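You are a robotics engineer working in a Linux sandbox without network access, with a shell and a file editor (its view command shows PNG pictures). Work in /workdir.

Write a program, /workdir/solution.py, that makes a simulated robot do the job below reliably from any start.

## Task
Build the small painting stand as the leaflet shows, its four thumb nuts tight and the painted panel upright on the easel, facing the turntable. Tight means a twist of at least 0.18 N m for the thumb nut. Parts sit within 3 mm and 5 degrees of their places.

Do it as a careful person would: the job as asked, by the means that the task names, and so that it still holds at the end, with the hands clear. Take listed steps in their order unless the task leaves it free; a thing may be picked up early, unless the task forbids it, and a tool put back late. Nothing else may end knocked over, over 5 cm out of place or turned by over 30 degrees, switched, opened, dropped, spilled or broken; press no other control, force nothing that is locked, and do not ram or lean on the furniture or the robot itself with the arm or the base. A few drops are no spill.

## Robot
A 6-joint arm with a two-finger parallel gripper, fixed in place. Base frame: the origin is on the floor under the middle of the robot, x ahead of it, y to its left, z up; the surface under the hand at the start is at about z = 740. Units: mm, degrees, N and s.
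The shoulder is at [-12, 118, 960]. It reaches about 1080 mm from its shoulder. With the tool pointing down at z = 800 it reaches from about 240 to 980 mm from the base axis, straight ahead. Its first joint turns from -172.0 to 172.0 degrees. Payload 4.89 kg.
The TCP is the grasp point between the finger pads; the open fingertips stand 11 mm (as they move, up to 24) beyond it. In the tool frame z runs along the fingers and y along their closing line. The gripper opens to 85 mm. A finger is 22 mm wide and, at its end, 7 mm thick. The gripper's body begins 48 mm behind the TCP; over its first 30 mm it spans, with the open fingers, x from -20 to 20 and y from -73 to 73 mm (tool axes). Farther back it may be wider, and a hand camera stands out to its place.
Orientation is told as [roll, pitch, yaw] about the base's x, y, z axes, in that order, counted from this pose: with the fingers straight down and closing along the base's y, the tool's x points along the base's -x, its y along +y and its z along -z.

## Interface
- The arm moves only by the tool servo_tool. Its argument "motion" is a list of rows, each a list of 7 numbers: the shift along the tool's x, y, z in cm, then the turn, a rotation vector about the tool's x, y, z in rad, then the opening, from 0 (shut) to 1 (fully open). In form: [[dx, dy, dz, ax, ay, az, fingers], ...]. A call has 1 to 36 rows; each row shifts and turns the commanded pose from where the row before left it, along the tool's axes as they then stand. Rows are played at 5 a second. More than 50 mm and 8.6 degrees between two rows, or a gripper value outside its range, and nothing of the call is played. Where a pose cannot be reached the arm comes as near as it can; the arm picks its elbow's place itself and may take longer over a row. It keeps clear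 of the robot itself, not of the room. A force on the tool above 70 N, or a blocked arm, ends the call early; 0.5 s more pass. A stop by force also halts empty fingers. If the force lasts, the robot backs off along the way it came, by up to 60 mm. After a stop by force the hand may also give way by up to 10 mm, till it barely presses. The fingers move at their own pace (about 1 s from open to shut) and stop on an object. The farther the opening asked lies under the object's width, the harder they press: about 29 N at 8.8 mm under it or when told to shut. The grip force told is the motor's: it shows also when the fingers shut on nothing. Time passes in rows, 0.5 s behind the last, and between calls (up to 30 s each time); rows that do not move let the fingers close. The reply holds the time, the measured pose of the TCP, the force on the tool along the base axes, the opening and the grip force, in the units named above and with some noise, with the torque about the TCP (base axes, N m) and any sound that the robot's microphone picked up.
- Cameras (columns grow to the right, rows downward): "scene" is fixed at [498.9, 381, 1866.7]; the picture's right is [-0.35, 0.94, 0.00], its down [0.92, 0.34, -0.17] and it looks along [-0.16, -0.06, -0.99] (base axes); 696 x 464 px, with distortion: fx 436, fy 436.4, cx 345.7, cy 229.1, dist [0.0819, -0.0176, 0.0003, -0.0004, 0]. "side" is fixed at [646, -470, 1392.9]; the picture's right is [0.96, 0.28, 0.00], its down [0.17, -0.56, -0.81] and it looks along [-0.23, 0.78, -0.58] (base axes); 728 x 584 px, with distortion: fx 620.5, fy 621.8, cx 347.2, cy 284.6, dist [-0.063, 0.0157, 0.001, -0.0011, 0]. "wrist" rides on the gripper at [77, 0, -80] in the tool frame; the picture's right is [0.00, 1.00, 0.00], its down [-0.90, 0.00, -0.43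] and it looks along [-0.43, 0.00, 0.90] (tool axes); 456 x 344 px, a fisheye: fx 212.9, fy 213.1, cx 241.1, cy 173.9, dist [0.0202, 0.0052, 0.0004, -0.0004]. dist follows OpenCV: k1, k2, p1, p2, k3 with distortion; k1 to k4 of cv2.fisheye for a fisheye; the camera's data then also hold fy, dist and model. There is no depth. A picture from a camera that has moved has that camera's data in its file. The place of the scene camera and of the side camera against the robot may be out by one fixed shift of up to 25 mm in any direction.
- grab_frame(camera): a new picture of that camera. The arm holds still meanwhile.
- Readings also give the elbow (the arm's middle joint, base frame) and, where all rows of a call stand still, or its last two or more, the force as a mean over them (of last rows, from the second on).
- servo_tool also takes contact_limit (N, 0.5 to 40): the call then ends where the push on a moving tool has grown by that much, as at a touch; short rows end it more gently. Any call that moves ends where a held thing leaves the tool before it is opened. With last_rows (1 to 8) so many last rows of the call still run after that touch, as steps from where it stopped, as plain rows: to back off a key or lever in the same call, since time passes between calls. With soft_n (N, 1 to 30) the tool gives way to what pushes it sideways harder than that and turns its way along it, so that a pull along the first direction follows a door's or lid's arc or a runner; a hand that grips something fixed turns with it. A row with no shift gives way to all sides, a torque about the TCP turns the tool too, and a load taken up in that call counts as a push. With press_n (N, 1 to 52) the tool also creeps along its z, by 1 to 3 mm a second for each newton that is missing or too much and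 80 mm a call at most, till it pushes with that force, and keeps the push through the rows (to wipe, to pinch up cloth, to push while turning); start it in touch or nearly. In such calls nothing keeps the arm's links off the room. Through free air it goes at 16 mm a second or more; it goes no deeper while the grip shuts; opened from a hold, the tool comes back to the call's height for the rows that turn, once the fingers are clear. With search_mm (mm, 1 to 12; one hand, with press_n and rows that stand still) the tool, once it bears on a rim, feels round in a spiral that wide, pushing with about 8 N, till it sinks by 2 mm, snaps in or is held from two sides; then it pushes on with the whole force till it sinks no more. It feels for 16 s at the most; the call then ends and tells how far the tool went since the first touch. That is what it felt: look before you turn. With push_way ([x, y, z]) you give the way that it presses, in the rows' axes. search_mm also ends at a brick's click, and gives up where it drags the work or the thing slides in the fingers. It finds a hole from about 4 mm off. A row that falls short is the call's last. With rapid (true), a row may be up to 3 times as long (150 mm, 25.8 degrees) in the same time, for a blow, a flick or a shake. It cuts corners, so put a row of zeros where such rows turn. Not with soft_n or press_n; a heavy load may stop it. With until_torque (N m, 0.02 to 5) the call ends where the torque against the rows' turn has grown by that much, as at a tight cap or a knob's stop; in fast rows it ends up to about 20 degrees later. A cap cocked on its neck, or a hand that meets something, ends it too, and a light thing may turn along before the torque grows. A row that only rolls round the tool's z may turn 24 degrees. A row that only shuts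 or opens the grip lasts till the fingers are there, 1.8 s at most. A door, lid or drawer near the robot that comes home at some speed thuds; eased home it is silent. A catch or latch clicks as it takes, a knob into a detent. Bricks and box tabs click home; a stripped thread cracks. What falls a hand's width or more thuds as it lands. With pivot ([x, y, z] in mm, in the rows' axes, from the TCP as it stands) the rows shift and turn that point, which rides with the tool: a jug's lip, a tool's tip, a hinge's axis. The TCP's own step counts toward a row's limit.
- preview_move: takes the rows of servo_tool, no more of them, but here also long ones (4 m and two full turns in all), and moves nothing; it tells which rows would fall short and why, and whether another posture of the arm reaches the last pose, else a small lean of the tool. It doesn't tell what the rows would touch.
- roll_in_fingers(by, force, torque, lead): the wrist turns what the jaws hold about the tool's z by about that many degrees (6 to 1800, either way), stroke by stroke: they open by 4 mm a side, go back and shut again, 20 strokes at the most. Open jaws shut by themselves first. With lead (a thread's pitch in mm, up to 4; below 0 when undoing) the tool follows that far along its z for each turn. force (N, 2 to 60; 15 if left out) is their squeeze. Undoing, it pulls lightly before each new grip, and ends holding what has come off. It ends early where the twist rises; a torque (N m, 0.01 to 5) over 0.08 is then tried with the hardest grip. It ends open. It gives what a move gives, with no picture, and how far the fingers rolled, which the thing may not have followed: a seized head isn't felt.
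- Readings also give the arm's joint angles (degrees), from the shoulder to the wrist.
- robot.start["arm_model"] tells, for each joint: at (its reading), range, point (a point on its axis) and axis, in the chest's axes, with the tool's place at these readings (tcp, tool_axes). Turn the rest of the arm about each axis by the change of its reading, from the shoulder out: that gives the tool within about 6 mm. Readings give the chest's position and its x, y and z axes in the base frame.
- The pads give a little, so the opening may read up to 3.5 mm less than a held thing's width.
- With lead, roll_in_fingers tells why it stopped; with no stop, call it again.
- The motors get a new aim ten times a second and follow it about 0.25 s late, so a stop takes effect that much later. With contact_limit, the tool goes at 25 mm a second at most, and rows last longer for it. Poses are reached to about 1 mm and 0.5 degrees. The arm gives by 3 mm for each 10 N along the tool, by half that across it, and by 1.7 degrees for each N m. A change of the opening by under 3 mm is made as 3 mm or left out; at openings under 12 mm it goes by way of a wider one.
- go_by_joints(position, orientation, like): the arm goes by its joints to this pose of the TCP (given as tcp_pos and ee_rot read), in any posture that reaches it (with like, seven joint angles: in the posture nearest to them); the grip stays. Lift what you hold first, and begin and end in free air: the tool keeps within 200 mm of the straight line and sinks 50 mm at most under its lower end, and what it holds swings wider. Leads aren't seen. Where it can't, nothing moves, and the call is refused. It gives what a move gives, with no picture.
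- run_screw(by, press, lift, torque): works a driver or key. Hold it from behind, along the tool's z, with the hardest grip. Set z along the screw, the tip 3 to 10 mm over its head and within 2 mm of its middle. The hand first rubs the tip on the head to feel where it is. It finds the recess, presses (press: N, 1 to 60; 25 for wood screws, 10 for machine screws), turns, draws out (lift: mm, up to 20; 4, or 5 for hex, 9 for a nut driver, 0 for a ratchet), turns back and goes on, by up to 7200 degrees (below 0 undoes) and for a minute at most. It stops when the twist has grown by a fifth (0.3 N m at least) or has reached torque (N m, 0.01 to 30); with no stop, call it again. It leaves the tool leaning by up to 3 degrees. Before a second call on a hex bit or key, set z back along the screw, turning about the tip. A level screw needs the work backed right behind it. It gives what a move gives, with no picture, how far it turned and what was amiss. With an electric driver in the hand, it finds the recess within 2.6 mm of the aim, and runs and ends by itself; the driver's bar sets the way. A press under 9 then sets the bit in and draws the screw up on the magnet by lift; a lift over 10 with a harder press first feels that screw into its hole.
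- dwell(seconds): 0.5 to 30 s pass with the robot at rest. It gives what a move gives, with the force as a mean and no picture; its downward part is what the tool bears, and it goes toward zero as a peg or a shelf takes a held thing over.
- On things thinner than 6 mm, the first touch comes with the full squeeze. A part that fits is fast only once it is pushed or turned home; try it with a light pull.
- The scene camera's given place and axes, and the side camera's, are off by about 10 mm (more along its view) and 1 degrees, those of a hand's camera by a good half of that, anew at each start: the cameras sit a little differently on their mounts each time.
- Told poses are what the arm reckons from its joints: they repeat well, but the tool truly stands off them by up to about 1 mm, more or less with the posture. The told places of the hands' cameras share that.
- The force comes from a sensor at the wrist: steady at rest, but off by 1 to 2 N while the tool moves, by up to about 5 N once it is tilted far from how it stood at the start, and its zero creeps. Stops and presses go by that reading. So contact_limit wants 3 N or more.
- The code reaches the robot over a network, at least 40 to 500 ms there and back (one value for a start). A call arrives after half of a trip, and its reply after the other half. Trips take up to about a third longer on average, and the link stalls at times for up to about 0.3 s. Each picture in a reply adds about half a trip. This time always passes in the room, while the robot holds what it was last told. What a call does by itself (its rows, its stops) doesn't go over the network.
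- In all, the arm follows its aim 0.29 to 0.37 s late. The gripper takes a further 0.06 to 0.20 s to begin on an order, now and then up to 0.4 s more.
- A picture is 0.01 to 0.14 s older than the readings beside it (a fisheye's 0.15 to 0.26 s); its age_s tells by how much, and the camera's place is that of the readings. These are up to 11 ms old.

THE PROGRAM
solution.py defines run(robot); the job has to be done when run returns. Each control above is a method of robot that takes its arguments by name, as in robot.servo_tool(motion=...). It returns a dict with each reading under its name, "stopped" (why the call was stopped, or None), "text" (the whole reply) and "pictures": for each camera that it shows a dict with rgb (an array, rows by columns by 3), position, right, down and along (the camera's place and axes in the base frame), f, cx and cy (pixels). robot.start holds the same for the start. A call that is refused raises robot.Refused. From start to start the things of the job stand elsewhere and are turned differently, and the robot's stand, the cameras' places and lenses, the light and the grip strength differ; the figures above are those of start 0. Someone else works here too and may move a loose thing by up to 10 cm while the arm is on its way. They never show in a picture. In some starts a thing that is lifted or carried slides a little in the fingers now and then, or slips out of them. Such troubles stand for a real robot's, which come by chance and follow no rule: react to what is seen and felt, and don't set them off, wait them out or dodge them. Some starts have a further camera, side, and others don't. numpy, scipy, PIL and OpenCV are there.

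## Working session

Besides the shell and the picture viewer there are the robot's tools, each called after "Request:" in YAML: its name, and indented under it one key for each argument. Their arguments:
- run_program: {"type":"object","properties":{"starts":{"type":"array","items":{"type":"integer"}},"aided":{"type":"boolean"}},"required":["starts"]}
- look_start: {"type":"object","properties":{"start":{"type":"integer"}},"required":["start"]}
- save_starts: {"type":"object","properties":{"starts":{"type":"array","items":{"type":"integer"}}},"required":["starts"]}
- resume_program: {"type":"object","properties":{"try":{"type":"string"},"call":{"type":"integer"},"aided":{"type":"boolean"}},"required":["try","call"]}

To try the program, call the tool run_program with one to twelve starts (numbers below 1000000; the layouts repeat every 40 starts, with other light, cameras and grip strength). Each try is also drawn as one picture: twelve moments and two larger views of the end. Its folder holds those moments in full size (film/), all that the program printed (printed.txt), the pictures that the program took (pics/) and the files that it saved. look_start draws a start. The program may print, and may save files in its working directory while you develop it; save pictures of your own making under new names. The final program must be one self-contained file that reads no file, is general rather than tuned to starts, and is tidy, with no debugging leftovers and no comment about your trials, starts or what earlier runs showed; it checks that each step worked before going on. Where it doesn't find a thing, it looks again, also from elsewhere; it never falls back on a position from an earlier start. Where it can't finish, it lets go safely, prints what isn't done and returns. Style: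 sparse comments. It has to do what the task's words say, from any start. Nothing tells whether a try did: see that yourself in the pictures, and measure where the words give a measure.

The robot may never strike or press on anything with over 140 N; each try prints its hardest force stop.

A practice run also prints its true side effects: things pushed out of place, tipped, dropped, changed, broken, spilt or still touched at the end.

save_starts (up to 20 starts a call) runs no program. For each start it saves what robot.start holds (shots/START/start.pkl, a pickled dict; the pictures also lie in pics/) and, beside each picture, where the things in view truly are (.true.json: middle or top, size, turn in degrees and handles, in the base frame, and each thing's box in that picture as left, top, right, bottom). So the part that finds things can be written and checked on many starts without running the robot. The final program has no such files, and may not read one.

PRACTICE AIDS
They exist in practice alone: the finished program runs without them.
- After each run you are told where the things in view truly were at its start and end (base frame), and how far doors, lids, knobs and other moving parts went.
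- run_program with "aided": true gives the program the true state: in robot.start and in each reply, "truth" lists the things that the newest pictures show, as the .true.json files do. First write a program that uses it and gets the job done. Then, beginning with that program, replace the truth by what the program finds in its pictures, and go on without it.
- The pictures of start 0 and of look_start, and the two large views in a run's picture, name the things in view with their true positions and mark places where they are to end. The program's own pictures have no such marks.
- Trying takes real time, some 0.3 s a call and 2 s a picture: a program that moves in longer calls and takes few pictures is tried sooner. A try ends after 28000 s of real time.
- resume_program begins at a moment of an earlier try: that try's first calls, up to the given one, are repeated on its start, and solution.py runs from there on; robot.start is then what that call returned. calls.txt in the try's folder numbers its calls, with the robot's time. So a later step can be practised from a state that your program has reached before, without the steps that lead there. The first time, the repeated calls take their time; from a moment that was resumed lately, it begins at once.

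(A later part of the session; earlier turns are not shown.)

```bash
cd /workdir && cat src/g_arm.py src/h_survey.py
```

```text
# ---------------------------------------------------------------- moving

class Slipped(Trouble):
    """The held part left the fingers."""


class Lost(Trouble):
    """A part is nowhere to be seen."""


def reading_pose(reply):
    return pose(reply['tcp_pos'], Rotation.from_euler('xyz', reply['ee_rot'], degrees=True).as_matrix() @ DOWN)


def from_polar(v):
    radius, azimuth, z, lean_x, lean_y, roll = v
    return level(0, 0, z, azimuth) @ pose((radius, 0, 0), turn((lean_x, lean_y, 0), 1) @ turn(Z, roll) @ DOWN)


def apart(A, B):
    d = to_twist(inv(A) @ B)
    return np.linalg.norm(d[:3]), np.linalg.norm(d[3:])


class Arm:
    """Turns poses into rows, and keeps track of the commanded pose (aim) beside the measured one."""

    def __init__(self, robot):
        self.robot, self.linkage = robot, Linkage(robot.start)
        self.read(robot.start)
        self.aim, self.aim_known, self.opening = self.pose, False, self.width
        self.mount = Mount(robot.start['pictures']['wrist']['rgb'])

    def read(self, reply):
        self.reply, self.pose = reply, reading_pose(reply)
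        self.force, self.torque = np.array(reply['wrist_force']), np.array(reply['wrist_torque'])
        self.width, self.squeeze = reply['gripper_width'], reply['finger_force']
        return reply['stopped']

    def row(self, step=np.zeros(6)):
        return [float(v) for v in (*step[:3] / 10, *np.radians(step[3:]), min(1.0, self.opening / FULL_OPEN))]

    def play(self, rows, **options):
        try:
            stopped = self.read(self.robot.servo_tool(motion=rows, **options))
        except self.robot.Refused as refusal:
            raise Trouble(f'a move was refused: {refusal}') from None
        if stopped or 'press_n' in options or 'soft_n' in options:
            self.aim, self.aim_known = self.pose, False
        if stopped and 'left the tool' in stopped:
            raise Slipped('it slipped out of the fingers')
        return stopped

    def move(self, *path, step=40.0, rest=0, **options):
        """Goes through the poses in straight lines; returns why it stopped early, or None."""
        stops = [self.aim]
        for T in path:
            last = stops[-1]
            shift, swing = apart(last, T)
            count = int(max(shift / step, swing / 8.4)) + 1
            stops += [between(last, T, (k + 1) / count) for k in range(count)]
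        stops += stops[-1:] * rest
        for first in range(0, len(stops) - 1, 36):
            part = stops[first:first + 37]
            stopped = self.play([self.row(to_twist(inv(a) @ b)) for a, b in zip(part, part[1:])], **options)
            if stopped:
                return stopped
            self.aim = part[-1]
            shift, swing = apart(self.aim, self.pose)
            if shift > 15 or swing > 8 or 'out of reach' in self.reply['text']:
                self.aim, self.aim_known = self.pose, False
                raise Trouble('the arm fell short of its aim')
        return None

    def rolling(self, degrees, step=23.0):
        count = int(np.ceil(abs(degrees) / step))
        return [self.row(np.r_[0, 0, 0, Z * degrees / count])] * count

    def renew_aim(self):
        """Makes the commanded pose known again, by ordering the arm to where it stands."""
        if not self.aim_known or apart(self.aim, self.pose)[0] > 2:
            self.aim, reply = self.pose, self.reply
            try:
                self.read(self.robot.go_by_joints(position=reply['tcp_pos'], orientation=reply['ee_rot'],
                                                  like=reply['joint angles']))
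            except self.robot.Refused:
                return
            self.aim_known = True

    def set_fingers(self, opening):
        self.opening = float(np.clip(opening, 0, FULL_OPEN))
        self.play([self.row()])

    def feel(self):
        self.read(self.robot.dwell(seconds=0.5))
        return self.force

    def look(self):
        picture = self.robot.grab_frame(camera='wrist')['pictures']['wrist']
        self.mount.offsets.append(picture['position'] - (self.pose @ CAMERA)[:3, 3])
        note('pic', self.pose)  #D
        return View(picture, self.mount, self.width)

    def viewpoint(self, target, yaw, slant, distance):
        """The tool pose whose camera sees target along yaw, slant degrees off straight down."""
        T = tool_pose((0, 0, 0), yaw, slant - angle(CAMERA[:3, 2], Z))
        return shifted(T, target - apply(T @ CAMERA, (0, 0, distance)))

    def clearance(self, T, points, obstacles, limit=25.0):
        """How far the tool's points and the wrist stay off the obstacles; negative where out of reach."""
        solution = self.linkage.solve(T)
        if solution is None:
            return -99.0
        return min(obstacles.gap(apply(T, points), limit), obstacles.gap(solution[1], limit + WRIST) - WRIST)

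    def polar(self, T):
        """Radius, azimuth, height, lean and roll, the roll counted as the last joint turns."""
        azimuth = heading(T[:3, 3])
        R = turn(Z, -azimuth) @ T[:3, :3]
        lean = aligning(-Z, R[:, 2])
        solution = self.linkage.solve(T, margin=-3)
        near = -12 - solution[0][5] if solution else -12
        roll = near + wrap(heading((lean.T @ R @ DOWN)[:, 0]) - near)
        return np.r_[np.hypot(*T[:2, 3]), azimuth, T[2, 3], to_twist(pose(R=lean))[3:5], roll]

    def within_reach(self, v):
        for shift in (0, 15, 30, 50, 75, 100, 130, 160):
            T = from_polar(v + np.eye(6)[0] * shift * np.sign(650 - v[0]))
            if self.linkage.solve(T):
                break
        return T

    def route(self, start, goal, points, obstacles):
        """The lowest clear way from start to goal, round the robot's axis; None if there is none."""
        a, b = self.polar(start), self.polar(goal)
        ends = [(T, self.clearance(T, points, obstacles), apply(T, points)[:, 2].min()) for T in (start, goal)]
        if ends[1][1] < -1:
            return None

        def clear(T, margin):
            gap, low = 20, obstacles.table + 62
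            for end, end_gap, end_low in ends:
                away = np.linalg.norm(T[:2, 3] - end[:2, 3]) + apart(T, end)[1]
                gap, low = min(gap, min(end_gap, margin) - 1 + 0.4 * away), min(low, end_low - 2 + 0.6 * away)
            return apply(T, points)[:, 2].min() > low and self.clearance(T, points, obstacles) > max(gap, -2)

        for margin, rise in itertools.product((8, 1.5), (None, 0, 30, 60, 100, 150, 210, 280)):
            corners = [a, b]
            if rise is not None:
                corners[1:1] = [np.r_[v[:2], max(a[2], b[2]) + rise, v[3:]] for v in (a, b)]
            path = []
            for p, q in zip(corners, corners[1:]):
                d = np.abs(q - p)
                way = np.linalg.norm([d[0], np.radians(d[1]) * max(p[0], q[0]), d[2]])
                swing = np.linalg.norm([d[3], d[4], q[5] + q[1] - p[5] - p[1]])
                count = int(np.ceil(max(way / 44, swing / 8) - 0.01))
                leg = [self.within_reach(p + (q - p) * (k + 1) / count) for k in range(count)]
                path += leg + leg[-1:]
            if all(clear(T, margin) for T in path):
                return path[:-2] + [goal]
        return None


# ---------------------------------------------------------------- telling what stands where

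STOCK = {'nut': 4, 'bar': 2, 'cup': 1, 'dish': 1, 'turntable': 1}
BLOCK_HEIGHT, BASE_HEIGHT = 14, 11
LEVEL = (8, 8, 4, 0.2, 0.2, 6)
HALF_TURN = pose(R=turn(Z, 180))
RACK_PLACES = ([('rib', pose((x, -74, 0))) for x in (-60, -20)] + [('cheek', pose((x, -68, 0))) for x in (20, 60)]
               + [('panel', pose((0, 122, -13)))])
BAR_SLOTS = [pose((0, y, -7)) for y in (42, 82)]


def best(fits):
    return max(fits, key=lambda fit: fit.score, default=None)


def fit_at(room, kind, T, views, sigma=LEVEL, reaches=(5, 3, 2, 1.5), without=()):
    return Fit(kind, T, nearest(views, apply(T, SHAPES[kind].middle), 4), sigma, reaches, room.solids(*without))


def find_flat(room, chart, kind, lift=0, sigma=LEVEL):
    """The best fit of a large level thing, tried both ways round."""
    fits = []
    for suit, T in chart.peaks(kind, UPRIGHT, room.table + lift, 5):
        for flip in (SAME, HALF_TURN):
            fits.append(fit_at(room, kind, T @ flip, chart.views, sigma, (9, 7, 5, 3, 2, 1.5)))
            fits[-1].score += suit + fits[-1].edge
    fit = best(fit for fit in fits if fit.edge > 0.25 and fit.count > 100)
    if not fit:
        raise Trouble(f'the {kind} is not to be seen')
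    return fit


def add_backdrop(room, chart, outward):
    """Enters the table's outline, the leaflets that stand on it and the wall behind it."""
    steps = np.arange(-250, 251, chart.cell)
    x, y = np.meshgrid(steps, steps)
    inside = (np.abs(x) < 215) & (y > -70) & (y < -45)
    band = (np.abs(x) < 245) & (y > -100) & (y < -45) & ((np.abs(x) > 226) | (y < -80))
    peaks = chart.peaks('leaflet', RESTS['leaflet'][0], room.table, 8, [np.float32(inside), np.float32(band)],
                        room.table + 5)
    fits = [fit_at(room, 'leaflet', T, chart.views, (15, 15, 0.5, 1, 1, 4), (12, 8, 5, 3, 2)) for _, T in peaks
            if angle(np.cross(Z, T[:3, 0]), outward) < 35]
    for fit in sorted(fits, key=lambda fit: -fit.score):
        if fit.score > 0.5 and all(np.linalg.norm(fit.pose[:3, 3] - other.pose[:3, 3]) > 400
                                   for other in room.all('leaflet')):
            slid = [fit_at(room, 'leaflet', fit.pose @ pose((x, 0, 0)), chart.views, (8, 1, 0.5, 0.2, 0.2, 0.2), (6,))
                    for x in range(-120, 121, 20)]
            room.add('leaflet', best(slid).pose)
    wood = chart.grid[cv2.blur(chart.layer('wood', round(room.table))[0], (7, 7)) > 0.6]
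    frame = min((level(0, 0, room.table, heading(outward) - 90 + yaw) for yaw in range(-15, 16)),
                key=lambda T: np.ptp(np.percentile(wood @ T[:2, 1], (0.2, 99.8))))
    room.top = frame[:2, :2], *np.percentile(wood @ frame[:2, :2], (0.2, 99.8), axis=0)
    room.add('wall', frame @ pose((0, room.top[2][1] + 25, 0)))


def weigh(room, fit, *without):
    """Marks a fit down where it would be hidden, float, sink into something or rest in an unusual way."""
    shape = SHAPES[fit.kind]
    gap = Obstacles(room.solids(*without), room.table).gap(apply(fit.pose, shape.P))
    facing = sum(len(shape.edges(apply(inv(fit.pose), m.view.camera[:3, 3]))[0]) for m in fit.matches)
    fit.score -= (0.04 * ramp(fit.pose[2, 2], 1, -1) + 0.2 * ramp(max(gap, -1.5 * gap) if fit.kind in STOCK else gap - 4, 2, 7)
                  + 0.35 * ramp(fit.count / (facing + 1), 0.4, 0.15))
    return fit


def find_loose(room, chart, kind, count, without=()):
    """Fits of a part in each way that it can rest, at the likeliest places; the best come first."""
    fits, shape = [], SHAPES[kind]
    for R in RESTS.get(kind, [UPRIGHT]):
        for _, T in chart.peaks(kind, R, room.table + 5, count):
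            p = apply(T, shape.middle)
            T = resting(kind, T[:3, :3], *p[:2], room.floor(p, *without))
            flips = [T] if abs(R[2, 2]) > 0.9 and shape.round else [T, pose(p) @ HALF_TURN @ pose(-p) @ T]
            fits += [fit_at(room, kind, U, chart.views, (6, 6, 5, 2, 2, 10), without=without) for U in flips]
    return sorted((weigh(room, fit, *without) for fit in fits if fit.count > 25 and fit.colour > 0.15),
                  key=lambda fit: -fit.score)


def intrudes(room, fit, *without):
    """Whether the fit would lie inside another part."""
    shape = SHAPES[fit.kind]
    P = apply(fit.pose, shape.P[::3])
    for thing in room.things:
        if thing not in without and thing.kind in RESTS:
            if shape.round and thing.shape.round:
                if np.linalg.norm(thing.middle - P.mean(0)) < 0.6 * (shape.radius + thing.shape.radius):
                    return True
            elif (thing.shape.distance(apply(inv(thing.pose), P)) < 1.5).mean() > 0.3:
                return True
    return False


def front_first(T, views):
    """Turns the base plate's pose so that its yellow FRONT mark lies towards -y."""
    patch = np.array([(x, y, 0) for x in range(-20, 21, 2) for y in range(-100, -72, 2)])[None]

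    def yellow(U):
        return sum(1 - sample(view.maps['steel'], view.project(apply(U, patch))).mean()
                   for view in nearest(views, T[:3, 3], 4))

    return max((T, T @ HALF_TURN), key=yellow)


def painted_first(T, views, before):
    """Turns the panel's pose so that its painted face looks towards -y and the painted sea is at its foot."""
    face = np.array([(x, 0, z) for x in range(-55, 56, 10) for z in (20, 30, 40, 50, 120, 135, 150, 165)])
    sea = np.where(face[:, 2] < 89, 1, -1)

    def suit(U):
        total, P = -np.linalg.norm(U[:3, 3] - before[:3, 3]) / 100, apply(U, face)
        for view in views:
            blue = sample(view.maps['blue'], view.project(P[None]))[0]
            total += view.shows(P) @ (blue * sea - 0.12) * max(0, unit(P.mean(0) - view.camera[:3, 3]) @ U[:3, 1])
        note('paint', U, total)  #D
        return total

    return max((T @ flip @ over for flip in (SAME, HALF_TURN) for over in (SAME, pose((0, 0, 178), turn(Y, 180)))),
               key=suit)


def take_stock(room, views, base):
    """Calibrates the camera and enters all that the views show into the room."""
    centre = unit(base[:3, 3] * (1, 1, 0)) * 580
    deck = find_flat(room, Chart(views, centre, 640, 4.0), 'deck', BLOCK_HEIGHT)
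    (base, deck), _ = calibrate(views[0].mount, [('base', base), ('deck', deck.pose)], views)
    room.table = base[2, 3] - BASE_HEIGHT
    room.add('base', front_first(levelled(base), views))
    room.add('deck', best(fit_at(room, 'deck', deck @ flip, views) for flip in (SAME, HALF_TURN)).pose)
    coarse, fine = Chart(views, centre, 720, 4.0), Chart(views, centre, 600, 2.5)
    for kind, lift in (('board', 0), ('ring', BLOCK_HEIGHT), ('rack', 0)):
        fit = find_flat(room, coarse, kind, lift, (8, 8, 0.2, 0.05, 0.05, 6))
        note(kind, fit)  #D
        room.add(kind, fit.pose)
    for plate in room.all('deck', 'ring'):
        room.add(plate.kind + ' rest', plate.pose)
    rack = room.all('rack')[0]
    options = [[fit_at(room, kind, rack.pose @ flip @ T, views, (4, 4, 1, 1, 1, 2), (3, 2, 1.5))
                for kind, T in RACK_PLACES] for flip in (SAME, HALF_TURN)]
    k = np.argmax([sum(fit.score for fit in fits) for fits in options])
    if np.median([fit.edge for fit in options[k]]) < 0.5:
        raise Trouble('the parts in the rack are not to be seen')
    rack.pose = rack.pose @ (HALF_TURN if k else SAME)
    for fit in options[k]:
        note(fit.kind, fit)  #D
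        room.add(fit.kind, fit.pose)
    add_backdrop(room, coarse, rack.pose[:3, 1] * np.sign(rack.pose[:3, 1] @ centre))
    for kind in ('turntable', 'cup', 'dish', 'bar', 'nut'):
        fits = find_loose(room, fine, kind, 3 * STOCK[kind])
        for fit in fits:
            if len(room.all(kind)) < STOCK[kind] and fit.score > 0.2 and not intrudes(room, fit):
                note(kind, fit)  #D
                room.add(kind, fit.pose)
    bare = (coarse.layer('wood', round(room.table))[0] > 0.75).astype(np.uint8)
    space = cv2.distanceTransform(bare, cv2.DIST_L2, 3) * coarse.cell
    room.spots = np.dstack([coarse.grid, space])[::5, ::5][space[::5, ::5] > 30]


def righting(kind, T):
    """The least turn that leaves a part as it would rest on a level floor."""
    R = T[:3, :3]
    ups = [unit(Z - R[:, 2] * R[2, 2] + 1e-9) if SHAPES[kind].round and abs(rest[2, 2]) < 0.1 else R @ rest[2]
           for rest in RESTS.get(kind, [UPRIGHT])]
    return aligning(max(ups, key=lambda up: up[2]), Z)


def settle(room, fit, views, *without):
    """Refits a part that stands nearly as it would on a level floor so that it does so exactly."""
    shape, R = SHAPES[fit.kind], righting(fit.kind, fit.pose)
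    if angle(R[2], Z) > 5:
        return fit
    middle = apply(fit.pose, shape.middle)
    T = pose(middle, R @ fit.pose[:3, :3]) @ pose(-shape.middle)
    floor = room.floor(middle, *without)
    gap = apply(T, shape.P)[:, 2].min() - floor
    free = fit_at(room, fit.kind, T, views, (3, 3, 2, 0.01, 0.01, 3), (2, 1.5), without)
    if abs(gap) > (9 if floor == room.table else 3):
        return free
    down = fit_at(room, fit.kind, shifted(T, -gap * Z), views, (3, 3, 0.1, 0.01, 0.01, 3), (5, 3, 2, 1.5), without)
    return down if down.score > free.score - 0.15 else free


def colour_volume(room, thing, views, low, cell, size):
    """How well each cell of a box fits the part's colour; what other parts account for counts little."""
    P = (low + cell * np.moveaxis(np.indices(size), 0, -1)).reshape(size[0], -1, 3)
    total = 0
    for view in views:
        cap = np.ones(view.rgb.shape[:2], np.float32)
        for other in room.things:
            if other is not thing and COLOURS.get(other.kind, 'brown') != 'brown':
                points = apply(other.pose, other.shape.P)
                points = points[view.shows(points)]
                if len(points):
                    cv2.fillConvexPoly(cap, cv2.convexHull(view.project(points).astype(np.int32)), 0.45)
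        uv, eye = view.project(P), view.camera[:3, 3]
        behind = eye + (P - eye) * (eye[2] - room.table) / np.maximum(eye[2] - P[..., 2:], 1)
        own = sample(np.minimum(view.maps[COLOURS[thing.kind]], cap), uv)
        own = np.minimum(own, 0.3 + room.over_table(behind, 15))
        total = total + 0.3 + sample(view.clear, uv / 4) * (own - 0.3)
    return (total * room.over_table(P, -20)).reshape(size) / len(views)


def attitudes(room, thing, views, count=3000, cell=4.0):
    """Poses of a plate, at any slant, in which it fills what shows its colour; found by random climbing."""
    shape, chance, reach = thing.shape, np.random.default_rng(0), 110 + thing.shape.radius
    low, size = np.r_[thing.middle[:2] - reach, room.table - cell], np.array([2 * reach, 2 * reach, 220]) // cell
    volume = colour_volume(room, thing, views, low, cell, size.astype(int))
    volume[..., 0] = 0
    P = chance.uniform(shape.low - 14, shape.high + 14, (4000, 3)) - shape.middle
    P -= np.outer(P @ shape.axes[2], shape.axes[2])
    away = shape.distance(P + shape.middle)
    P = np.vstack([P[away < -1][:60], P[(away > 5) & (away < 14)][:40]])

    def suit(R, p):
        cells = np.clip((P @ R.as_matrix().swapaxes(1, 2) + (p - low)[:, None]) / cell + 0.5, 0, size - 1)
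        values = volume[tuple(np.moveaxis(cells.astype(int), -1, 0))]
        return values[:, :60].mean(1) - 0.6 * values[:, 60:].mean(1)

    odds = volume.ravel().astype(float) ** 6
    p = low + cell * np.c_[np.unravel_index(chance.choice(len(odds), count, p=odds / odds.sum()), volume.shape)]
    R = Rotation.from_quat(chance.normal(size=(count, 4)))
    score = suit(R, p)
    for step in np.geomspace(16, 1.5, 110):
        jump = chance.normal(0, step, (count, 6)) * (chance.random((count, 6)) < 0.5)
        S, q = R * Rotation.from_rotvec(jump[:, :3], degrees=True), p + jump[:, 3:]
        new = suit(S, q)
        better = (new > score)[:, None]
        R = Rotation.from_quat(np.where(better, S.as_quat(), R.as_quat()))
        p, score = np.where(better, q, p), np.maximum(new, score)
    found = []
    for k in np.argsort(-score)[:400]:
        T = pose(p[k], R[int(k)].as_matrix()) @ pose(-shape.middle)
        if len(found) < 24 and all(sum(apart(T, U)) > 14 for U in found):
            found.append(T)
    return found


def identify(room, thing, views):
    """The best fit of a loose part in close views, whichever way up it lies."""
    kind, shape, guess = thing.kind, thing.shape, thing.pose
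    fits = [fit_at(room, kind, guess, views, (5, 5, 3, 1, 1, 4), (7, 5, 3, 2, 1.5), [thing])]
    if shape.round or kind == 'bar' or fits[0].score < 0.7:
        chart = Chart(views, apply(guess, shape.middle), 130 + shape.radius, 2.0)
        fits += find_loose(room, chart, kind, 2, [thing])

    def merit(fit):
        slanted = min(angle(righting(kind, fit.pose)[2], Z), angle(fit.pose[:3, 2], Z)) > 3
        return (fit.score - 0.15 * ramp(np.linalg.norm(apply(fit.pose, shape.middle) - thing.middle), 20, 40)
                - slanted * (0.12 if shape.round else 0.2))

    def tilted(T, *reaches, tilt=15):
        fit = fit_at(room, kind, T, views, (5, 5, 5, tilt, tilt, 8), (*reaches, 5, 3, 3, 2, 1.5), [thing])
        return weigh(room, settle(room, fit, views, thing), thing)

    fits = sorted((fit for fit in fits if not intrudes(room, fit, thing)), key=merit, reverse=True)
    fits = [tilted(fit.pose, tilt=tilt) for fit in fits[:4] for tilt in (0.1, 15)]
    if kind in FAINT:
        fits.append(fit_at(room, kind, guess, views, (3, 3, 2, 3, 3, 3), (3, 3, 2, 1.5), [thing]))
        for fit in fits:
            if max(apart(fit.pose, guess)) < 8:
                fit.score = max(fit.score, fit.edge - 0.1)
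    if max(map(merit, fits), default=0) < 0.7:
        if not shape.round:
            slanted = [tilted(T, 8) for T in attitudes(room, thing, views)]
            fits += [fit for fit in slanted if not intrudes(room, fit, thing)]
        elif fits:
            T = max(fits, key=merit).pose
            middle = pose(apply(T, shape.middle))
            fits += [tilted(middle @ pose(R=turn(turn(Z, yaw) @ X, 25) @ R) @ pose(-shape.middle), 8, 5)
                     for R in (T[:3, :3], turn(Z, heading(T[:3, 0]))) for yaw in range(0, 360, 60)]
    return max((fit for fit in fits if fit.count > 25), key=merit, default=None)
```

```bash
cd /workdir && cat src/i_grips.py src/j_steps.py
```

```text
# ---------------------------------------------------------------- choosing a grip

Grip = collections.namedtuple('Grip', 'pose width cost')
Seat = collections.namedtuple('Seat', 'pose depth raising', defaults=[0, ()])
Plan = collections.namedtuple('Plan', 'cost grip source pick pick_opening seat place place_opening')

# A point between the pads, the closing line, the width there, how far the fingertips may pass the point
# (None for a plate that lies flat and is taken by its edges) and a cost.
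HOLDS = {
    'rib': [((0, y, 16), X, 6, 6, abs(y) / 20) for y in (0, -15, 15, -30, 30, -45, 45, -58, 58)]
    + [((0, y, 13), Z, 26, None, 3) for y in (0, -18, 18, -68, 68)],
    'cheek': [((0, 9, 100), X, 6, 6, 0), ((0, 7, 85), X, 6, 6, 0.2), ((0, 5, 66), X, 6, 6, 1),
              ((0, 4.5, 62), unit(Y - 0.108 * Z), 33, None, 3)]
    + [((0, y, z), X, 6, 6, 4) for y, z in ((-8, 45), (13, 60), (30, 28), (-28, 8), (3, 4))],
    'bar': [((x, 0, 14), Y, 6, 6, abs(x) / 20) for x in (0, -15, 15, -30, 30, -42, 42, -52, 52)]
    + [((x, 0, 20), Y, 6, 1, 8 + abs(x) / 20) for x in (0, -25, 25, -48, 48)]
    + [((x, 0, 11), Z, 22, None, 3 + abs(x) / 50) for x in (0, -30, 30, -60, 60)],
    'panel': [((x, 0, 160), Y, 4, 10, abs(x) / 20) for x in (0, -25, 25)] + [((0, 0, 170), Y, 4, 6, 3)]
    + [((x, 0, z), Y, 4, 6, 3 + abs(z - 100) / 40) for x in (-55.5, 55.5) for z in (30, 65, 100, 130, 160)],
    'deck': [((0, 2, -4), X, 24, 8, 0)],
    'ring': [((-0.5, 0, -3), X, 31, 2.2, 0), ((46, -40, -3), Y, 64, 2.2, 2)]
    + [((-0.5, y, -3), X, 31, 2.2, 1) for y in (-78, 78)],
    'nut': [((0, 0, 10), X, 26, 5.5, 0)],
    'cup': [((0, 0, 40), X, 50, 8, 0)],
    'dish': [((0, 0, 13), X, 51.4, 4, 0)],
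    'turntable': [((0, 0, 14), X, 54, 3.5, 0)],
}
BACK_OFF, HOOK_OPENING, STAND_RADIUS = 60, 32, 175


@functools.cache
def grips(kind):
    found, shape = [], SHAPES[kind]
    for point, closing, width, depth, cost in HOLDS[kind]:
        across, tip = unit(np.cross(closing, Y if abs(closing[0]) > 0.9 else X)), tip_reach(width)
        pad = np.array([(x, width / 2 - 1, tip - z) for x in range(-9, 10, 2) for z in np.arange(0.5, 30)])
        ways = [closing] if shape.round else [closing, -closing]
        shorts = (0,) if depth is None else (0, 2.5, 5) if depth > 2.5 else (0, 1.5)
        for degrees, y, short in itertools.product(range(0, 360, 10), ways, shorts):
            z = turn(closing, degrees) @ across
            T = pose(point + ((depth or 0) - short - tip) * z, np.c_[np.cross(y, z), y, z])
            if depth is None:
                down = shape.axes[2] * np.sign(shape.axes[2] @ z)
                T = shifted(T, down * (shape.half - 1 - (apply(T, hand_skin(width)) @ down).max()))
            area = 2 * min((shape.distance(apply(T, pad * (1, side, 1))) < 0).sum() for side in (1, -1))
            free = area > 24 and shape.distance(apply(T, hand_skin(width + 8))).min() > 1
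            if free and (kind not in ('deck', 'ring') or z[2] < -0.999):
                found.append(Grip(T, width, cost + 0.6 * short + 3 * ramp(area, 90, 24)))
    return found


def twins(kind, T):
    """The poses that leave the part looking the same."""
    if SHAPES[kind].round:
        if T[2, 2] < 0.999:
            T = T @ pose(R=turn(Z, heading(T[2, :2]) - 90))
        return [T @ pose(R=turn(Z, spin)) for spin in range(0, 360, 15)]
    return [T, T @ HALF_TURN] if kind in ('rib', 'bar') else [T]


def upward(T):
    """The way that a part leaves its place."""
    return T[:3, 2] if T[2, 2] > 0.95 else Z


def backed(T, distance=BACK_OFF):
    return T @ pose((0, 0, -distance))


def sources(thing):
    """Where a part can be gripped: as it lies, or a flat panel after one finger has raised an edge of it."""
    T, seats = thing.pose, [Seat(thing.pose)]
    if thing.kind == 'panel' and abs(T[2, 1]) > 0.9:
        for out, hinge in ((X, -63.5 * X), (-X, 63.5 * X), (Z, 0 * Z), (-Z, 178 * Z)):
            axis, slope = np.cross(out, Y) * np.sign(T[2, 1]), 90 - angle(T[:3, :3] @ out, Z)
            for degrees in (36, 45, 54):
                stages = [T @ pose(hinge, turn(axis, a)) @ pose(-hinge) for a in np.linspace(0, degrees - slope, 5)]
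                seats.append(Seat(stages[-1], 0, stages[:-1]))
    return seats


def hooked(T, seat, stage=0, gap=2.5):
    """The tool pose with the lower finger under the edge, at a stage of raising the panel to be gripped at T."""
    if not seat.raising:
        return T
    line = apply(inv(seat.pose) @ T, np.outer(range(24), Z))
    edge = line[np.argmax(SHAPES['panel'].distance(line) < 0)]
    return shifted(T, apply(seat.raising[stage], edge) - apply(seat.pose, edge)
                   + (HOOK_OPENING / 2 - 2 - gap) * T[:3, 1] * np.sign(T[2, 1]))


class Access:
    """The ways that the hand can get at a part in any of the given seats."""

    def __init__(self, arm, room, thing, seats, lean_limit=72, lean_cost=0.05):
        self.arm, self.shape, self.grips, self.check = arm, thing.shape, grips(thing.kind), functools.cache(self.check)
        self.obstacles = Obstacles(room.solids(thing), room.table)
        self.options = [(seat, U) for seat in seats for U in twins(thing.kind, seat.pose)]
        tools = np.array([U for _, U in self.options]) @ np.array([grip.pose for grip in self.grips])[:, None]
        lean = np.degrees(np.arccos(np.clip(-tools[..., 2, 2], -1, 1)))
        roll = np.degrees(np.arctan2(tools[..., 1, 0], tools[..., 0, 0])
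                          - np.arctan2(tools[..., 1, 3], tools[..., 0, 3]))
        lowest = np.array([(T[:, 2, :3] @ hand_skin(grip.width + 8)[::3].T).min(1) + T[:, 2, 3]
                           for T, grip in zip(tools, self.grips)])
        self.costs = np.where((lean < lean_limit) & (lowest > room.table + 0.5),
                              lean * lean_cost + np.abs(wrap(roll - 180)) / 400, np.inf)
        for bad in thing.failed_grips:
            alike = np.abs((tools[..., :3, 1:3] * bad[:3, 1:3]).sum(-2)).min(-1) > 0.92
            self.costs += 3 * alike * (np.linalg.norm(tools[..., :3, 3] - bad[:3, 3], axis=-1) < 12)

    def check(self, g, n):
        """The cost of a tight fit and the opening to come in with."""
        grip, (seat, U) = self.grips[g], self.options[n]
        T, found = hooked(U @ grip.pose, seat), (np.inf, None)
        if self.obstacles.gap(apply(T, hand_skin(grip.width + 8)[::23]), 1) < 0.5:
            return found
        if seat.raising and self.shape.distance(apply(inv(seat.raising[0]) @ T, hand_skin(HOOK_OPENING))).min() < 1.5:
            return found
        others = [backed(T), shifted(U @ grip.pose, 35 * upward(U)), backed(T, 25)]
        if not all(self.arm.clearance(V, np.zeros((1, 3)), self.obstacles, 2) > -9 for V in others[:2] + [T]):
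            return found
        if T[2, 2] > -0.97:
            above = (shifted(V, rise * Z) for V in others[:2] for rise in (45, 100))
            others += filter(self.arm.linkage.solve, above)
        for extra, play in [(0, HOOK_OPENING - grip.width)] if seat.raising else [(0, 14), (1, 8)]:
            opening = min(grip.width + play, FULL_OPEN)
            skin = hand_skin(opening)
            gap = self.arm.clearance(T, skin, self.obstacles, 6)
            if gap > 0.5:
                gap = min(gap, self.obstacles.gap(apply(U @ grip.pose, hand_skin(grip.width)), 6),
                          *(self.arm.clearance(V, skin, self.obstacles, 8) - 1 for V in others))
            if gap > 0.5:
                found = min(found, (extra + 2.5 * ramp(gap, 5, 0.5), opening))
            if gap > 3.5 or gap < -3:
                break
        return found

    def best(self, g):
        """For grip number g: the cost, the opening and the number of the option."""
        found = (np.inf, None, None)
        for n in np.argsort(self.costs[g])[:40]:
            if self.costs[g, n] >= found[0] - 0.3:
                break
            cost, opening = self.check(g, n)
            if cost + self.costs[g, n] < found[0]:
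                found = (cost + self.costs[g, n], opening, n)
        return found

    def rule_out(self, seat):
        self.costs[:, [other is seat for other, _ in self.options]] = np.inf


def plan_transfer(source, target):
    """The cheapest way to take a part from where it lies to one of the target's seats, or None."""
    floor = source.costs.min(1) + target.costs.min(1) + [grip.cost for grip in source.grips]
    plan = None
    for g in np.argsort(floor):
        if floor[g] >= (plan.cost - 0.3 if plan else np.inf):
            break
        pick_cost, pick_opening, m = source.best(g)
        if pick_opening:
            place_cost, place_opening, n = target.best(g)
            cost = source.grips[g].cost + pick_cost + place_cost
            if place_opening and (not plan or cost < plan.cost):
                plan = Plan(cost, source.grips[g], *source.options[m], pick_opening, *target.options[n], place_opening)
    return plan


def stations(room, thing):
    """Places to set a part down for a new grip, as lists of seats, the more upright ones first."""
    kind, shape, obstacles = thing.kind, thing.shape, Obstacles(room.solids(thing))
    rack, stand, spots = room.all('rack')[0].pose, room.all('base')[0].middle, []
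    for x, y, space in sorted(room.spots, key=lambda s: abs(np.hypot(*s[:2]) - 600) / 4 - min(s[2], 110)):
        if len(spots) < 4 and all(np.hypot(x - a, y - b) > 90 for a, b in spots):
            gap = obstacles.gap(np.array([(x, y, room.table + 8)]), 200)
            if min(space, gap - 10, np.hypot(x - stand[0], y - stand[1]) - STAND_RADIUS) > shape.radius:
                spots.append((x, y))

    def on_table(R, yaws):
        return [Seat(resting(kind, turn(Z, yaw) @ R, x, y, room.table)) for x, y in spots for yaw in yaws]

    def in_rack(places, depth):
        parts = Obstacles(room.solids(thing, *room.all('rack')))
        return [Seat(rack @ T, depth) for T in places if parts.gap(apply(rack @ T, shape.P)) > 5]

    if shape.round:
        return [on_table(UPRIGHT, [0]), on_table(ON_SIDE, range(0, 360, 30))]
    own_places = [T for other, T in RACK_PLACES if other == kind]
    as_it_lies = on_table(thing.pose[:3, :3], range(0, 360, 30))
    if kind in ('cheek', 'panel'):
        return [in_rack(own_places, 13), as_it_lies]
    if kind in ('bar', 'rib'):
        lying = UPRIGHT if kind == 'bar' else turn(Z, 90)
        on_end = [resting(kind, turn(Y, a) @ lying, x, *BAR_SLOTS[0][1:3, 3]) for x in (0, -30, 30) for a in (90, -90)]
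        return [in_rack(own_places or BAR_SLOTS[:1], 7), on_table(UPRIGHT, range(0, 180, 30)), in_rack(on_end, 7),
                as_it_lies]
    return [as_it_lies]


def plan_move(arm, room, thing, seat):
    """The first move of a chain that ends in the seat; on the way the part may be set down for a new grip."""
    ladder = [[seat]] + [seats for seats in stations(room, thing) if seats]

    @functools.cache
    def target(rung):
        if rung:
            return Access(arm, room, thing, ladder[rung])
        return Access(arm, room, thing, ladder[0], {'nut': 3, 'panel': 95}.get(thing.kind, 24), 0.15)

    def first_move(starts, rungs):
        source = Access(arm, room, thing, starts)
        for rung, _ in itertools.product(range(rungs), range(12)):
            plan = plan_transfer(source, target(rung))
            if plan and (rung == 0 or first_move([plan.seat], rung)):
                return plan
            if plan:
                target(rung).rule_out(plan.seat)
        return None

    return first_move(sources(thing), len(ladder))


def plan_aside(arm, room, thing):
    source = Access(arm, room, thing, sources(thing))
    plans = (plan_transfer(source, Access(arm, room, thing, seats)) for seats in stations(room, thing) if seats)
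    return next(filter(None, plans), None)


def pushers(thing, way):
    """Poses of the shut fingers just behind a part and just above its floor, the more upright ones first."""
    P, skin = apply(thing.pose, thing.shape.P), hand_skin(0)
    side = np.cross(Z, way)
    for lean, aside, yaw in itertools.product((0, 12, 25), (0, 4, -4, 8, -8), range(0, 360, 90)):
        for axis in (side, -side, way, -way)[:4 if lean else 1]:
            T = pose(R=turn(axis, lean) @ tool_pose(0, heading(way) + yaw)[:3, :3])
            T = shifted(T, thing.middle + aside * side - tip_reach(0) * T[:3, 2])
            T = shifted(T, Z * (P[:, 2].min() + 1.3 - apply(T, skin)[:, 2].min()))
            for _ in range(100):
                gap = thing.shape.distance(apply(inv(thing.pose) @ T, skin)).min()
                if gap > 3.5 and (apply(T, (0, 0, tip_reach(0))) - thing.middle) @ way < -8:
                    yield T
                    break
                T = shifted(T, -max(1, 3 - gap) * way)


def plan_shove(arm, room, thing, planner):
    """A push after which the planner finds a grip, as the tool's pose at its start and its shift; or None."""
    start, middle, obstacles = thing.pose, thing.middle, Obstacles(room.solids(thing), room.table)
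    P, floor = apply(start, thing.shape.P) + 2.5 * Z, room.floor(middle, thing)
    yaw = heading(min(start[:3, :3].T, key=lambda axis: abs(axis[2])))
    ways = [turn(Z, yaw + k) @ X for k in range(0, 360, 45 if thing.shape.round else 90)]
    tools = [list(pushers(thing, way)) for way in ways]
    for length, (way, poses) in itertools.product((27, 35, 45, 70, 100, 140, 190), zip(ways, tools)):
        shifts, beyond = np.linspace(0, length, length // 10 + 2)[:, None] * way, middle + (length + 12) * way
        if (not room.over_table(beyond, 15) or room.floor(beyond, thing) != floor
                or min(obstacles.gap(P + d, 2) for d in shifts) < min(0, obstacles.gap(P) - 0.5)):
            continue
        free = (T for T in poses if all(arm.clearance(shifted(T, d), hand_skin(0), obstacles, 2) > 0.6
                                        for d in (*shifts, 40 * Z, shifts[-1] + 40 * Z)))
        T = next((T for T in free if arm.route(arm.aim, shifted(T, 40 * Z), hand_skin(0), obstacles)), None)
        thing.pose = shifted(start, shifts[-1])
        possible = T is not None and planner()
        thing.pose = start
        if possible:
            return T, (length + 4) * way
    return None


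# ---------------------------------------------------------------- the leaflet's steps

Step = collections.namedtuple('Step', 'kind support seat depth')
STEPS = ([Step('rib', 'base', pose((x, 0, 0)), 5) for x in (70, -70)]
         + [Step('deck', 'base', pose((0, 0, DECK_TOP)), 27), Step('ring', 'base', pose((70, 0, RING_TOP)), 19)]
         + [Step('nut', 'base', pose((x, y, z + THREAD)), STUD - THREAD) for x, y, z in NUT_SEATS]
         + [Step('cheek', 'deck', pose((x, CHEEK_Y, 0)), 12) for x in (48, -48)]
         + [Step('bar', 'deck', pose((0, CHEEK_Y + y, z)), 20) for y, z in ((28.9, 28), (10.5, 100))]
         + [Step('cup', 'ring', pose((46, -40, -26)), 26), Step('dish', 'ring', pose((40, 40, -6)), 6),
            Step('turntable', 'deck', pose((0, -58, -8)), 8),
            Step('panel', 'deck', pose((0, 35.6, 10.4), turn(X, -EASEL_LEAN)), 18)])
BOLTED = 8  # the nuts are tightened after so many steps
```

```bash
cd /workdir && cat src/k_work.py
```

```text
# ---------------------------------------------------------------- looking, picking and placing

TABLE, TALLEST = 740, 190
SURE, TRUST = 0.6, 0.5
SLIDE = 19  # how far a part may have slid in the fingers unseen
EDGE_ON = ('rib', 'cheek', 'panel')  # held so that the camera sees little but their edge
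SWEEPS = ((640, 300, 90), (560, 280, 0), (720, 280, -90))


class Worker:
    def __init__(self, robot):
        self.arm = Arm(robot)
        self.room = Room(TABLE)
        self.held = self.hold = self.held_width = self.origin = None
        self.sweeps = itertools.cycle(SWEEPS)

    def points(self, opening=None):
        if self.held:
            return np.vstack([hand_skin(self.arm.width), apply(self.hold, self.held.shape.P)])
        return hand_skin(opening or self.arm.width)

    def obstacles(self):
        return Obstacles(self.room.solids(self.held), self.room.table)

    def travel(self, goal, opening=None, obstacles=None):
        """Goes to the goal by a clear way; empty fingers arrive with the given opening."""
        arm, opening = self.arm, None if self.held else opening
        arm.renew_aim()
        if opening and opening < arm.width - 2:
            arm.set_fingers(opening)
        path = arm.route(arm.aim, goal, self.points(), obstacles or self.obstacles())
        if not path:
            raise Trouble('there is no clear way')
        if arm.move(*path, step=48, rest=2):
            raise Trouble('the hand met something on its way')
        if opening and opening > arm.width + 2:
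            arm.set_fingers(opening)
        if self.held and arm.width < self.held_width - min(3.0, 0.7 * self.held_width):
            raise Slipped('it slipped out of the fingers')

    def sweep(self, azimuth, radius, height, roll):
        """Pictures of the whole work area, from above all that stands there."""
        views = []
        for offset in sorted(np.linspace(-41, 49, 8), reverse=heading(self.arm.aim[:3, 3]) >= azimuth - 10):
            self.travel(from_polar((radius, azimuth + offset, self.room.table + height, 0, 0, roll)), FULL_OPEN)
            views.append(self.arm.look())
        return views

    def survey(self):
        arm, room = self.arm, self.room
        room.things.clear()
        azimuth, above = heading(arm.pose[:3, 3]), Obstacles([], room.table + TALLEST)
        for offset in (0, -30, 30, -60, 60, None):
            view = arm.look()
            peaks = Chart([view], view.tool[:3, 3], 600, 4.0).peaks('base', UPRIGHT, room.table + 3, 3)
            fits = [Fit('base', T, [view], (15, 15, 15, 1.5, 1.5, 5), (8, 5, 3, 2)) for _, T in peaks]
            fits = [fit for fit in fits if fit.edge * min(1, fit.count / 280) > 0.8]
            if fits:
                break
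            if offset is None:
                raise Trouble('the base plate is not to be seen')
            self.travel(from_polar((640, azimuth + offset, room.table + 420, 0, 8, 0)), obstacles=above)
        base = best(fits).pose
        azimuth = heading(base[:3, 3])
        views = self.sweep(azimuth, *next(self.sweeps))
        for yaw, slant in ((70, 55), (20, 5), (-50, 50), (-110, 10), (-170, 35)):
            T = arm.viewpoint(base[:3, 3], azimuth + yaw, slant, (350 - slant) / np.cos(np.radians(slant)))
            if arm.route(arm.aim, T, self.points(), above):
                self.travel(T, obstacles=above)
                views.append(arm.look())
        take_stock(room, views, base)
        base, close = room.all('base')[0], []
        for _ in range(3):
            close.append(self.look_at('base', base.pose, close, base, distance=160))
        bodies = [(thing.kind, thing.pose) for thing in room.all('base', 'deck')]
        note('fix', arm.mount.fix, base.pose)  #D
        base.pose = levelled(calibrate(arm.mount, bodies, views + close)[0][0])
        note('fix', arm.mount.fix, base.pose)  #D

    def look_at(self, kind, T, earlier, *without, distance=None):
        """A close picture of the part at T, from another side than the earlier ones."""
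        arm, shape, obstacles = self.arm, SHAPES[kind], self.obstacles()
        target, P, options = apply(T, shape.middle), apply(T, shape.P[::len(shape.P) // 24]), []
        for yaw, slant, far in itertools.product(range(0, 360, 30), (14, 28, 42), (1, 1.3, 1.7, 2.2)):
            U = arm.viewpoint(target, yaw, slant, far * (distance or 150 + shape.radius))
            eye = (U @ CAMERA)[:3, 3]
            parallax = min([angle(eye - target, view.camera[:3, 3] - target) for view in earlier], default=50)
            options.append((apart(arm.aim, U)[1] / 100 + 2 * far + 4 * ramp(parallax, 50, 10), U, eye))
        options.sort(key=lambda option: option[0])
        hand = np.vstack([self.points(FULL_OPEN), hand_skin(20)])
        for allowed in (0.15, 0.5, 1):
            for _, U, eye in options:
                if arm.clearance(U, hand, obstacles) < 22:
                    continue
                hidden = np.any([other.hides(apply(inv(V), P), apply(inv(V), eye))
                                 for other, V in self.room.solids(self.held, *without)], axis=0)
                if hidden.mean() <= allowed and arm.route(arm.aim, U, self.points(), obstacles):
                    self.travel(U, FULL_OPEN)
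                    return arm.look()
        raise Trouble('it cannot be seen from anywhere')

    def inspect(self, thing):
        """Looks for the loose part where it is thought to be and round there; true if it is found."""
        views = [self.look_at(thing.kind, thing.pose, [], thing)]
        for _ in range(3):
            views.append(self.look_at(thing.kind, thing.pose, views, thing))
            fit, before = identify(self.room, thing, views), thing.middle
            note('inspect', thing.kind, fit)  #D
            if not fit or fit.score < 0.3:
                break
            thing.pose = painted_first(fit.pose, views, thing.pose) if thing.kind == 'panel' else fit.pose
            if np.linalg.norm(thing.middle - before) > 30:
                views = [self.look_at(thing.kind, thing.pose, [], thing)]
            elif fit.score > SURE:
                return True
        return False

    def search(self, kind):
        """Looks over the whole table again and enters the likely places of a part, one by one."""
        room = self.room
        middle = room.all('base')[0].middle
        for sweep in SWEEPS:
            chart = Chart(self.sweep(heading(middle), *sweep), unit(middle * (1, 1, 0)) * 580, 620, 2.5)
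            tried = []
            for fit in find_loose(room, chart, kind, 5 + len(room.all(kind))):
                p = apply(fit.pose, SHAPES[kind].middle)
                if len(tried) < 4 and fit.score > 0.35 and all(np.linalg.norm(p - q) > 40 for q in tried) and not intrudes(room, fit):
                    tried.append(p)
                    note('candidate', kind, fit)  #D
                    yield room.add(kind, fit.pose)

    def find(self, kind):
        """A loose part of the kind, seen from close by; the one with the most room above it comes first."""
        def awkward(thing):
            return thing.tries, -Obstacles(self.room.solids(thing)).gap(thing.middle[None] + (0, 0, 90), 90)

        known = sorted((thing for thing in self.room.all(kind) if not thing.seat), key=awkward)
        for thing in itertools.chain(known, self.search(kind)):
            if np.hypot(*thing.middle[:2]) < 1080 and self.inspect(thing):
                return thing
            self.room.things.remove(thing)
        raise Lost('it is not to be found')

    def pick(self, thing, plan):
        arm, grip, T = self.arm, plan.grip, plan.pick @ plan.grip.pose
        lying = plan.source.raising[0] if plan.source.raising else plan.pick
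        thing.failed_grips.append(T)
        self.travel(backed(hooked(T, plan.source)), plan.pick_opening)
        fit = Fit(thing.kind, lying, [arm.look()], (1, 1, 0.3, 0.1, 0.1, 0.01 if thing.shape.round else 0.5),
                  others=self.room.solids(thing))
        note('pick', fit, plan.cost, grip.pose, T, len(plan.source.raising), plan.place)  #D
        if fit.count > 20 and fit.score < 0.45 and (thing.kind not in FAINT or fit.edge < 0.5):
            raise Trouble('it is no longer where it was')
        stages = [hooked(T, plan.source, stage, 0) for stage in range(len(plan.source.raising))]
        start, *stages, T = between(lying, fit.pose, TRUST) @ inv(lying) @ [hooked(T, plan.source), *stages, T]
        if (arm.move(backed(start, 30), contact_limit=10) or arm.move(backed(start, 6), contact_limit=8)
                or arm.move(start, step=2, contact_limit=8, rest=1)):
            note('touch', to_twist(inv(start) @ arm.pose), arm.force)  #D
            if apart(arm.pose, start)[0] > 3:
                arm.move(backed(start), rest=2)
                raise Trouble('the fingers met something')
        if stages:
            arm.move(*stages, T, step=5, rest=2)
        arm.set_fingers(0)
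        arm.play([arm.row()] * 2)
        note('grip', arm.width, arm.squeeze, arm.force, to_twist(inv(T) @ arm.pose))  #D
        if not -3.8 < arm.width - grip.width < 1.5:
            arm.set_fingers(max(plan.pick_opening, arm.width + 6))
            arm.move(backed(T), rest=2)
            raise Trouble('the grip missed it')
        thing.failed_grips.pop()
        error = to_twist(inv(arm.pose) @ T) * (1, 0, 1, 0, 1, 0)
        self.held, self.hold, self.held_width = thing, from_twist(error) @ inv(grip.pose), arm.width
        sunk = self.room.floor(thing.middle, thing) - apply(fit.pose, thing.shape.P)[:, 2].min()
        self.origin = (plan.pick if stages else fit.pose), sunk * (sunk > 3), plan.pick_opening
        arm.move(shifted(T, 15 * upward(plan.pick)), step=8)
        arm.move(shifted(T, 35 * upward(plan.pick)))

    def shove(self, thing, planner):
        """Pushes a part that cannot be gripped where it is to where it can."""
        arm, found = self.arm, plan_shove(self.arm, self.room, thing, planner)
        if not found:
            raise Trouble(f'there is no room to grip the {thing.kind}')
        T, shift = found
        note('shove', T, shift)  #D
        arm.set_fingers(0)
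        self.travel(shifted(T, 40 * Z))
        if not arm.move(T, step=5, contact_limit=6, rest=1):
            arm.move(shifted(T, shift), step=5, contact_limit=10, rest=1)
            thing.pose = shifted(thing.pose, unit(shift) * max(0, (arm.pose[:3, 3] - T[:3, 3]) @ unit(shift) - 4))
        note('shoved', arm.pose, arm.force)  #D
        clear = shifted(arm.aim, -3 * unit(shift))
        arm.move(clear, shifted(clear, 40 * Z), rest=2)

    def measure_hold(self, view):
        """Finds how the part really sits in the fingers; it may have slid there."""
        kind, pads, T = self.held.kind, view.tool @ pose((0, 0, 16)), view.tool @ self.hold
        if kind in EDGE_ON:
            return

        def fitted(slide, sigma, reaches):
            return Fit(kind, shifted(T, -slide * Z), [view], sigma, reaches, about=pads)

        fit = fitted(0, (1, 0.7, 0.03, 0.1, 0.2, 0.3), (6, 4, 3, 2, 1.5))
        slid = max((fitted(slide, (1.5, 0.7, 1.5, 0.3, 0.3 if self.held.shape.round else 2, 0.4), (5, 3, 2, 1.5))
                    for slide in (0, 4, 8)), key=lambda fit: fit.edge)
        note('hold', fit, slid, to_twist(inv(T) @ slid.pose))  #D
        if slid.edge > fit.edge + 0.15 or slid.edge > max(0.7, fit.edge) and max(apart(fit.pose, slid.pose)) > 2.5:
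            self.hold = inv(view.tool) @ slid.pose
        elif fit.edge > 0.5:
            self.hold = between(self.hold, inv(view.tool) @ fit.pose, 1 if max(abs(fit.change)) > 1.5 else TRUST)

    def in_slot(self, up):
        """Whether the held plate, let down as far as it goes, meets a wall on both sides."""
        arm = self.arm
        start = shifted(arm.pose, 0.6 * up)
        walls = 0
        for side in (1, -1):
            arm.move(start, rest=1)
            walls += bool(arm.move(start @ pose((0, 2.5 * side, 0)), step=0.6, contact_limit=3.5, rest=1))
            note('probe', walls, to_twist(inv(start) @ arm.pose), arm.force)  #D
        arm.move(start, rest=1)
        return walls == 2

    def lower(self, place, depth, search):
        """Lets the held part down into its place, feeling for the opening where it meets a rim; true if it is in."""
        arm, up = self.arm, upward(place)
        T = place @ inv(self.hold)

        def short():
            return (arm.pose[:3, 3] - T[:3, 3]) @ up

        def push(rows, newtons, **options):
            way = [float(v) for v in -up @ arm.pose[:3, :3]]
            arm.play([arm.row()] * rows, press_n=newtons, push_way=way, **options)
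            note('push', options, said(arm.reply), short(), to_twist(inv(place) @ arm.pose @ self.hold), arm.force)  #D

        stopped = arm.move(shifted(T, (depth + 4) * up), contact_limit=8, rest=2)
        note('entry', bool(stopped), short(), to_twist(inv(place) @ arm.pose @ self.hold), arm.force)  #D
        if stopped and short() > depth + SLIDE - 3:
            return False
        if not stopped:
            stopped = arm.move(shifted(T, -8 * up), step=1.5, contact_limit=6)
        note('down', bool(stopped), short(), to_twist(inv(place) @ arm.pose @ self.hold), arm.force, arm.torque)  #D
        if not depth or short() < 1.8:
            return True
        inside = max(2, depth - 3)
        push(6, 12 if short() < inside else 8)
        if short() < inside or self.held.kind in EDGE_ON and short() < SLIDE and self.in_slot(up):
            return True
        for _ in range(2):
            before = short()
            push(10, 12, search_mm=search)
            if short() < max(inside, before - depth + 1.5):
                return True
        return False

    def release(self, opening):
        arm, thing = self.arm, self.held
        thing.pose, self.held = arm.pose @ self.hold, None
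        arm.set_fingers(opening)
        arm.move(backed(arm.aim), rest=2)

    def hover(self, place, depth):
        """Carries the held part to just above its place and takes a picture there."""
        self.travel(shifted(place, (depth + SLIDE) * upward(place)) @ inv(self.hold))
        view = self.arm.look()
        self.measure_hold(view)
        return view

    def set_down(self, place, depth, opening):
        self.hover(place, depth)
        if not self.lower(place, depth, 3):
            self.arm.move(shifted(self.arm.aim, (depth + SLIDE) * upward(place)), rest=2)
            raise Trouble('it cannot be set down')
        self.release(opening)

    def recover(self, trouble):
        """Leaves the hand empty and in free air."""
        arm = self.arm
        if self.held and not isinstance(trouble, Slipped):
            try:
                return self.set_down(*self.origin)
            except Slipped:
                pass
            except Trouble:
                drop = apply(arm.aim, self.points())[:, 2].min() - self.room.table
                with contextlib.suppress(Trouble):
                    arm.move(shifted(arm.aim, -drop * Z), contact_limit=5)
        thing, self.held = self.held, None
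        if thing:
            thing.pose, thing.tries = arm.pose @ self.hold, thing.tries - 1
            thing.pose = resting(thing.kind, thing.pose[:3, :3], *thing.middle[:2], self.room.floor(thing.middle, thing))
        if arm.opening < arm.width + 2:
            arm.set_fingers(arm.width + 12)
        arm.move(shifted(arm.aim, 50 * Z), contact_limit=15, rest=2)
        if thing:
            self.inspect(thing)
```

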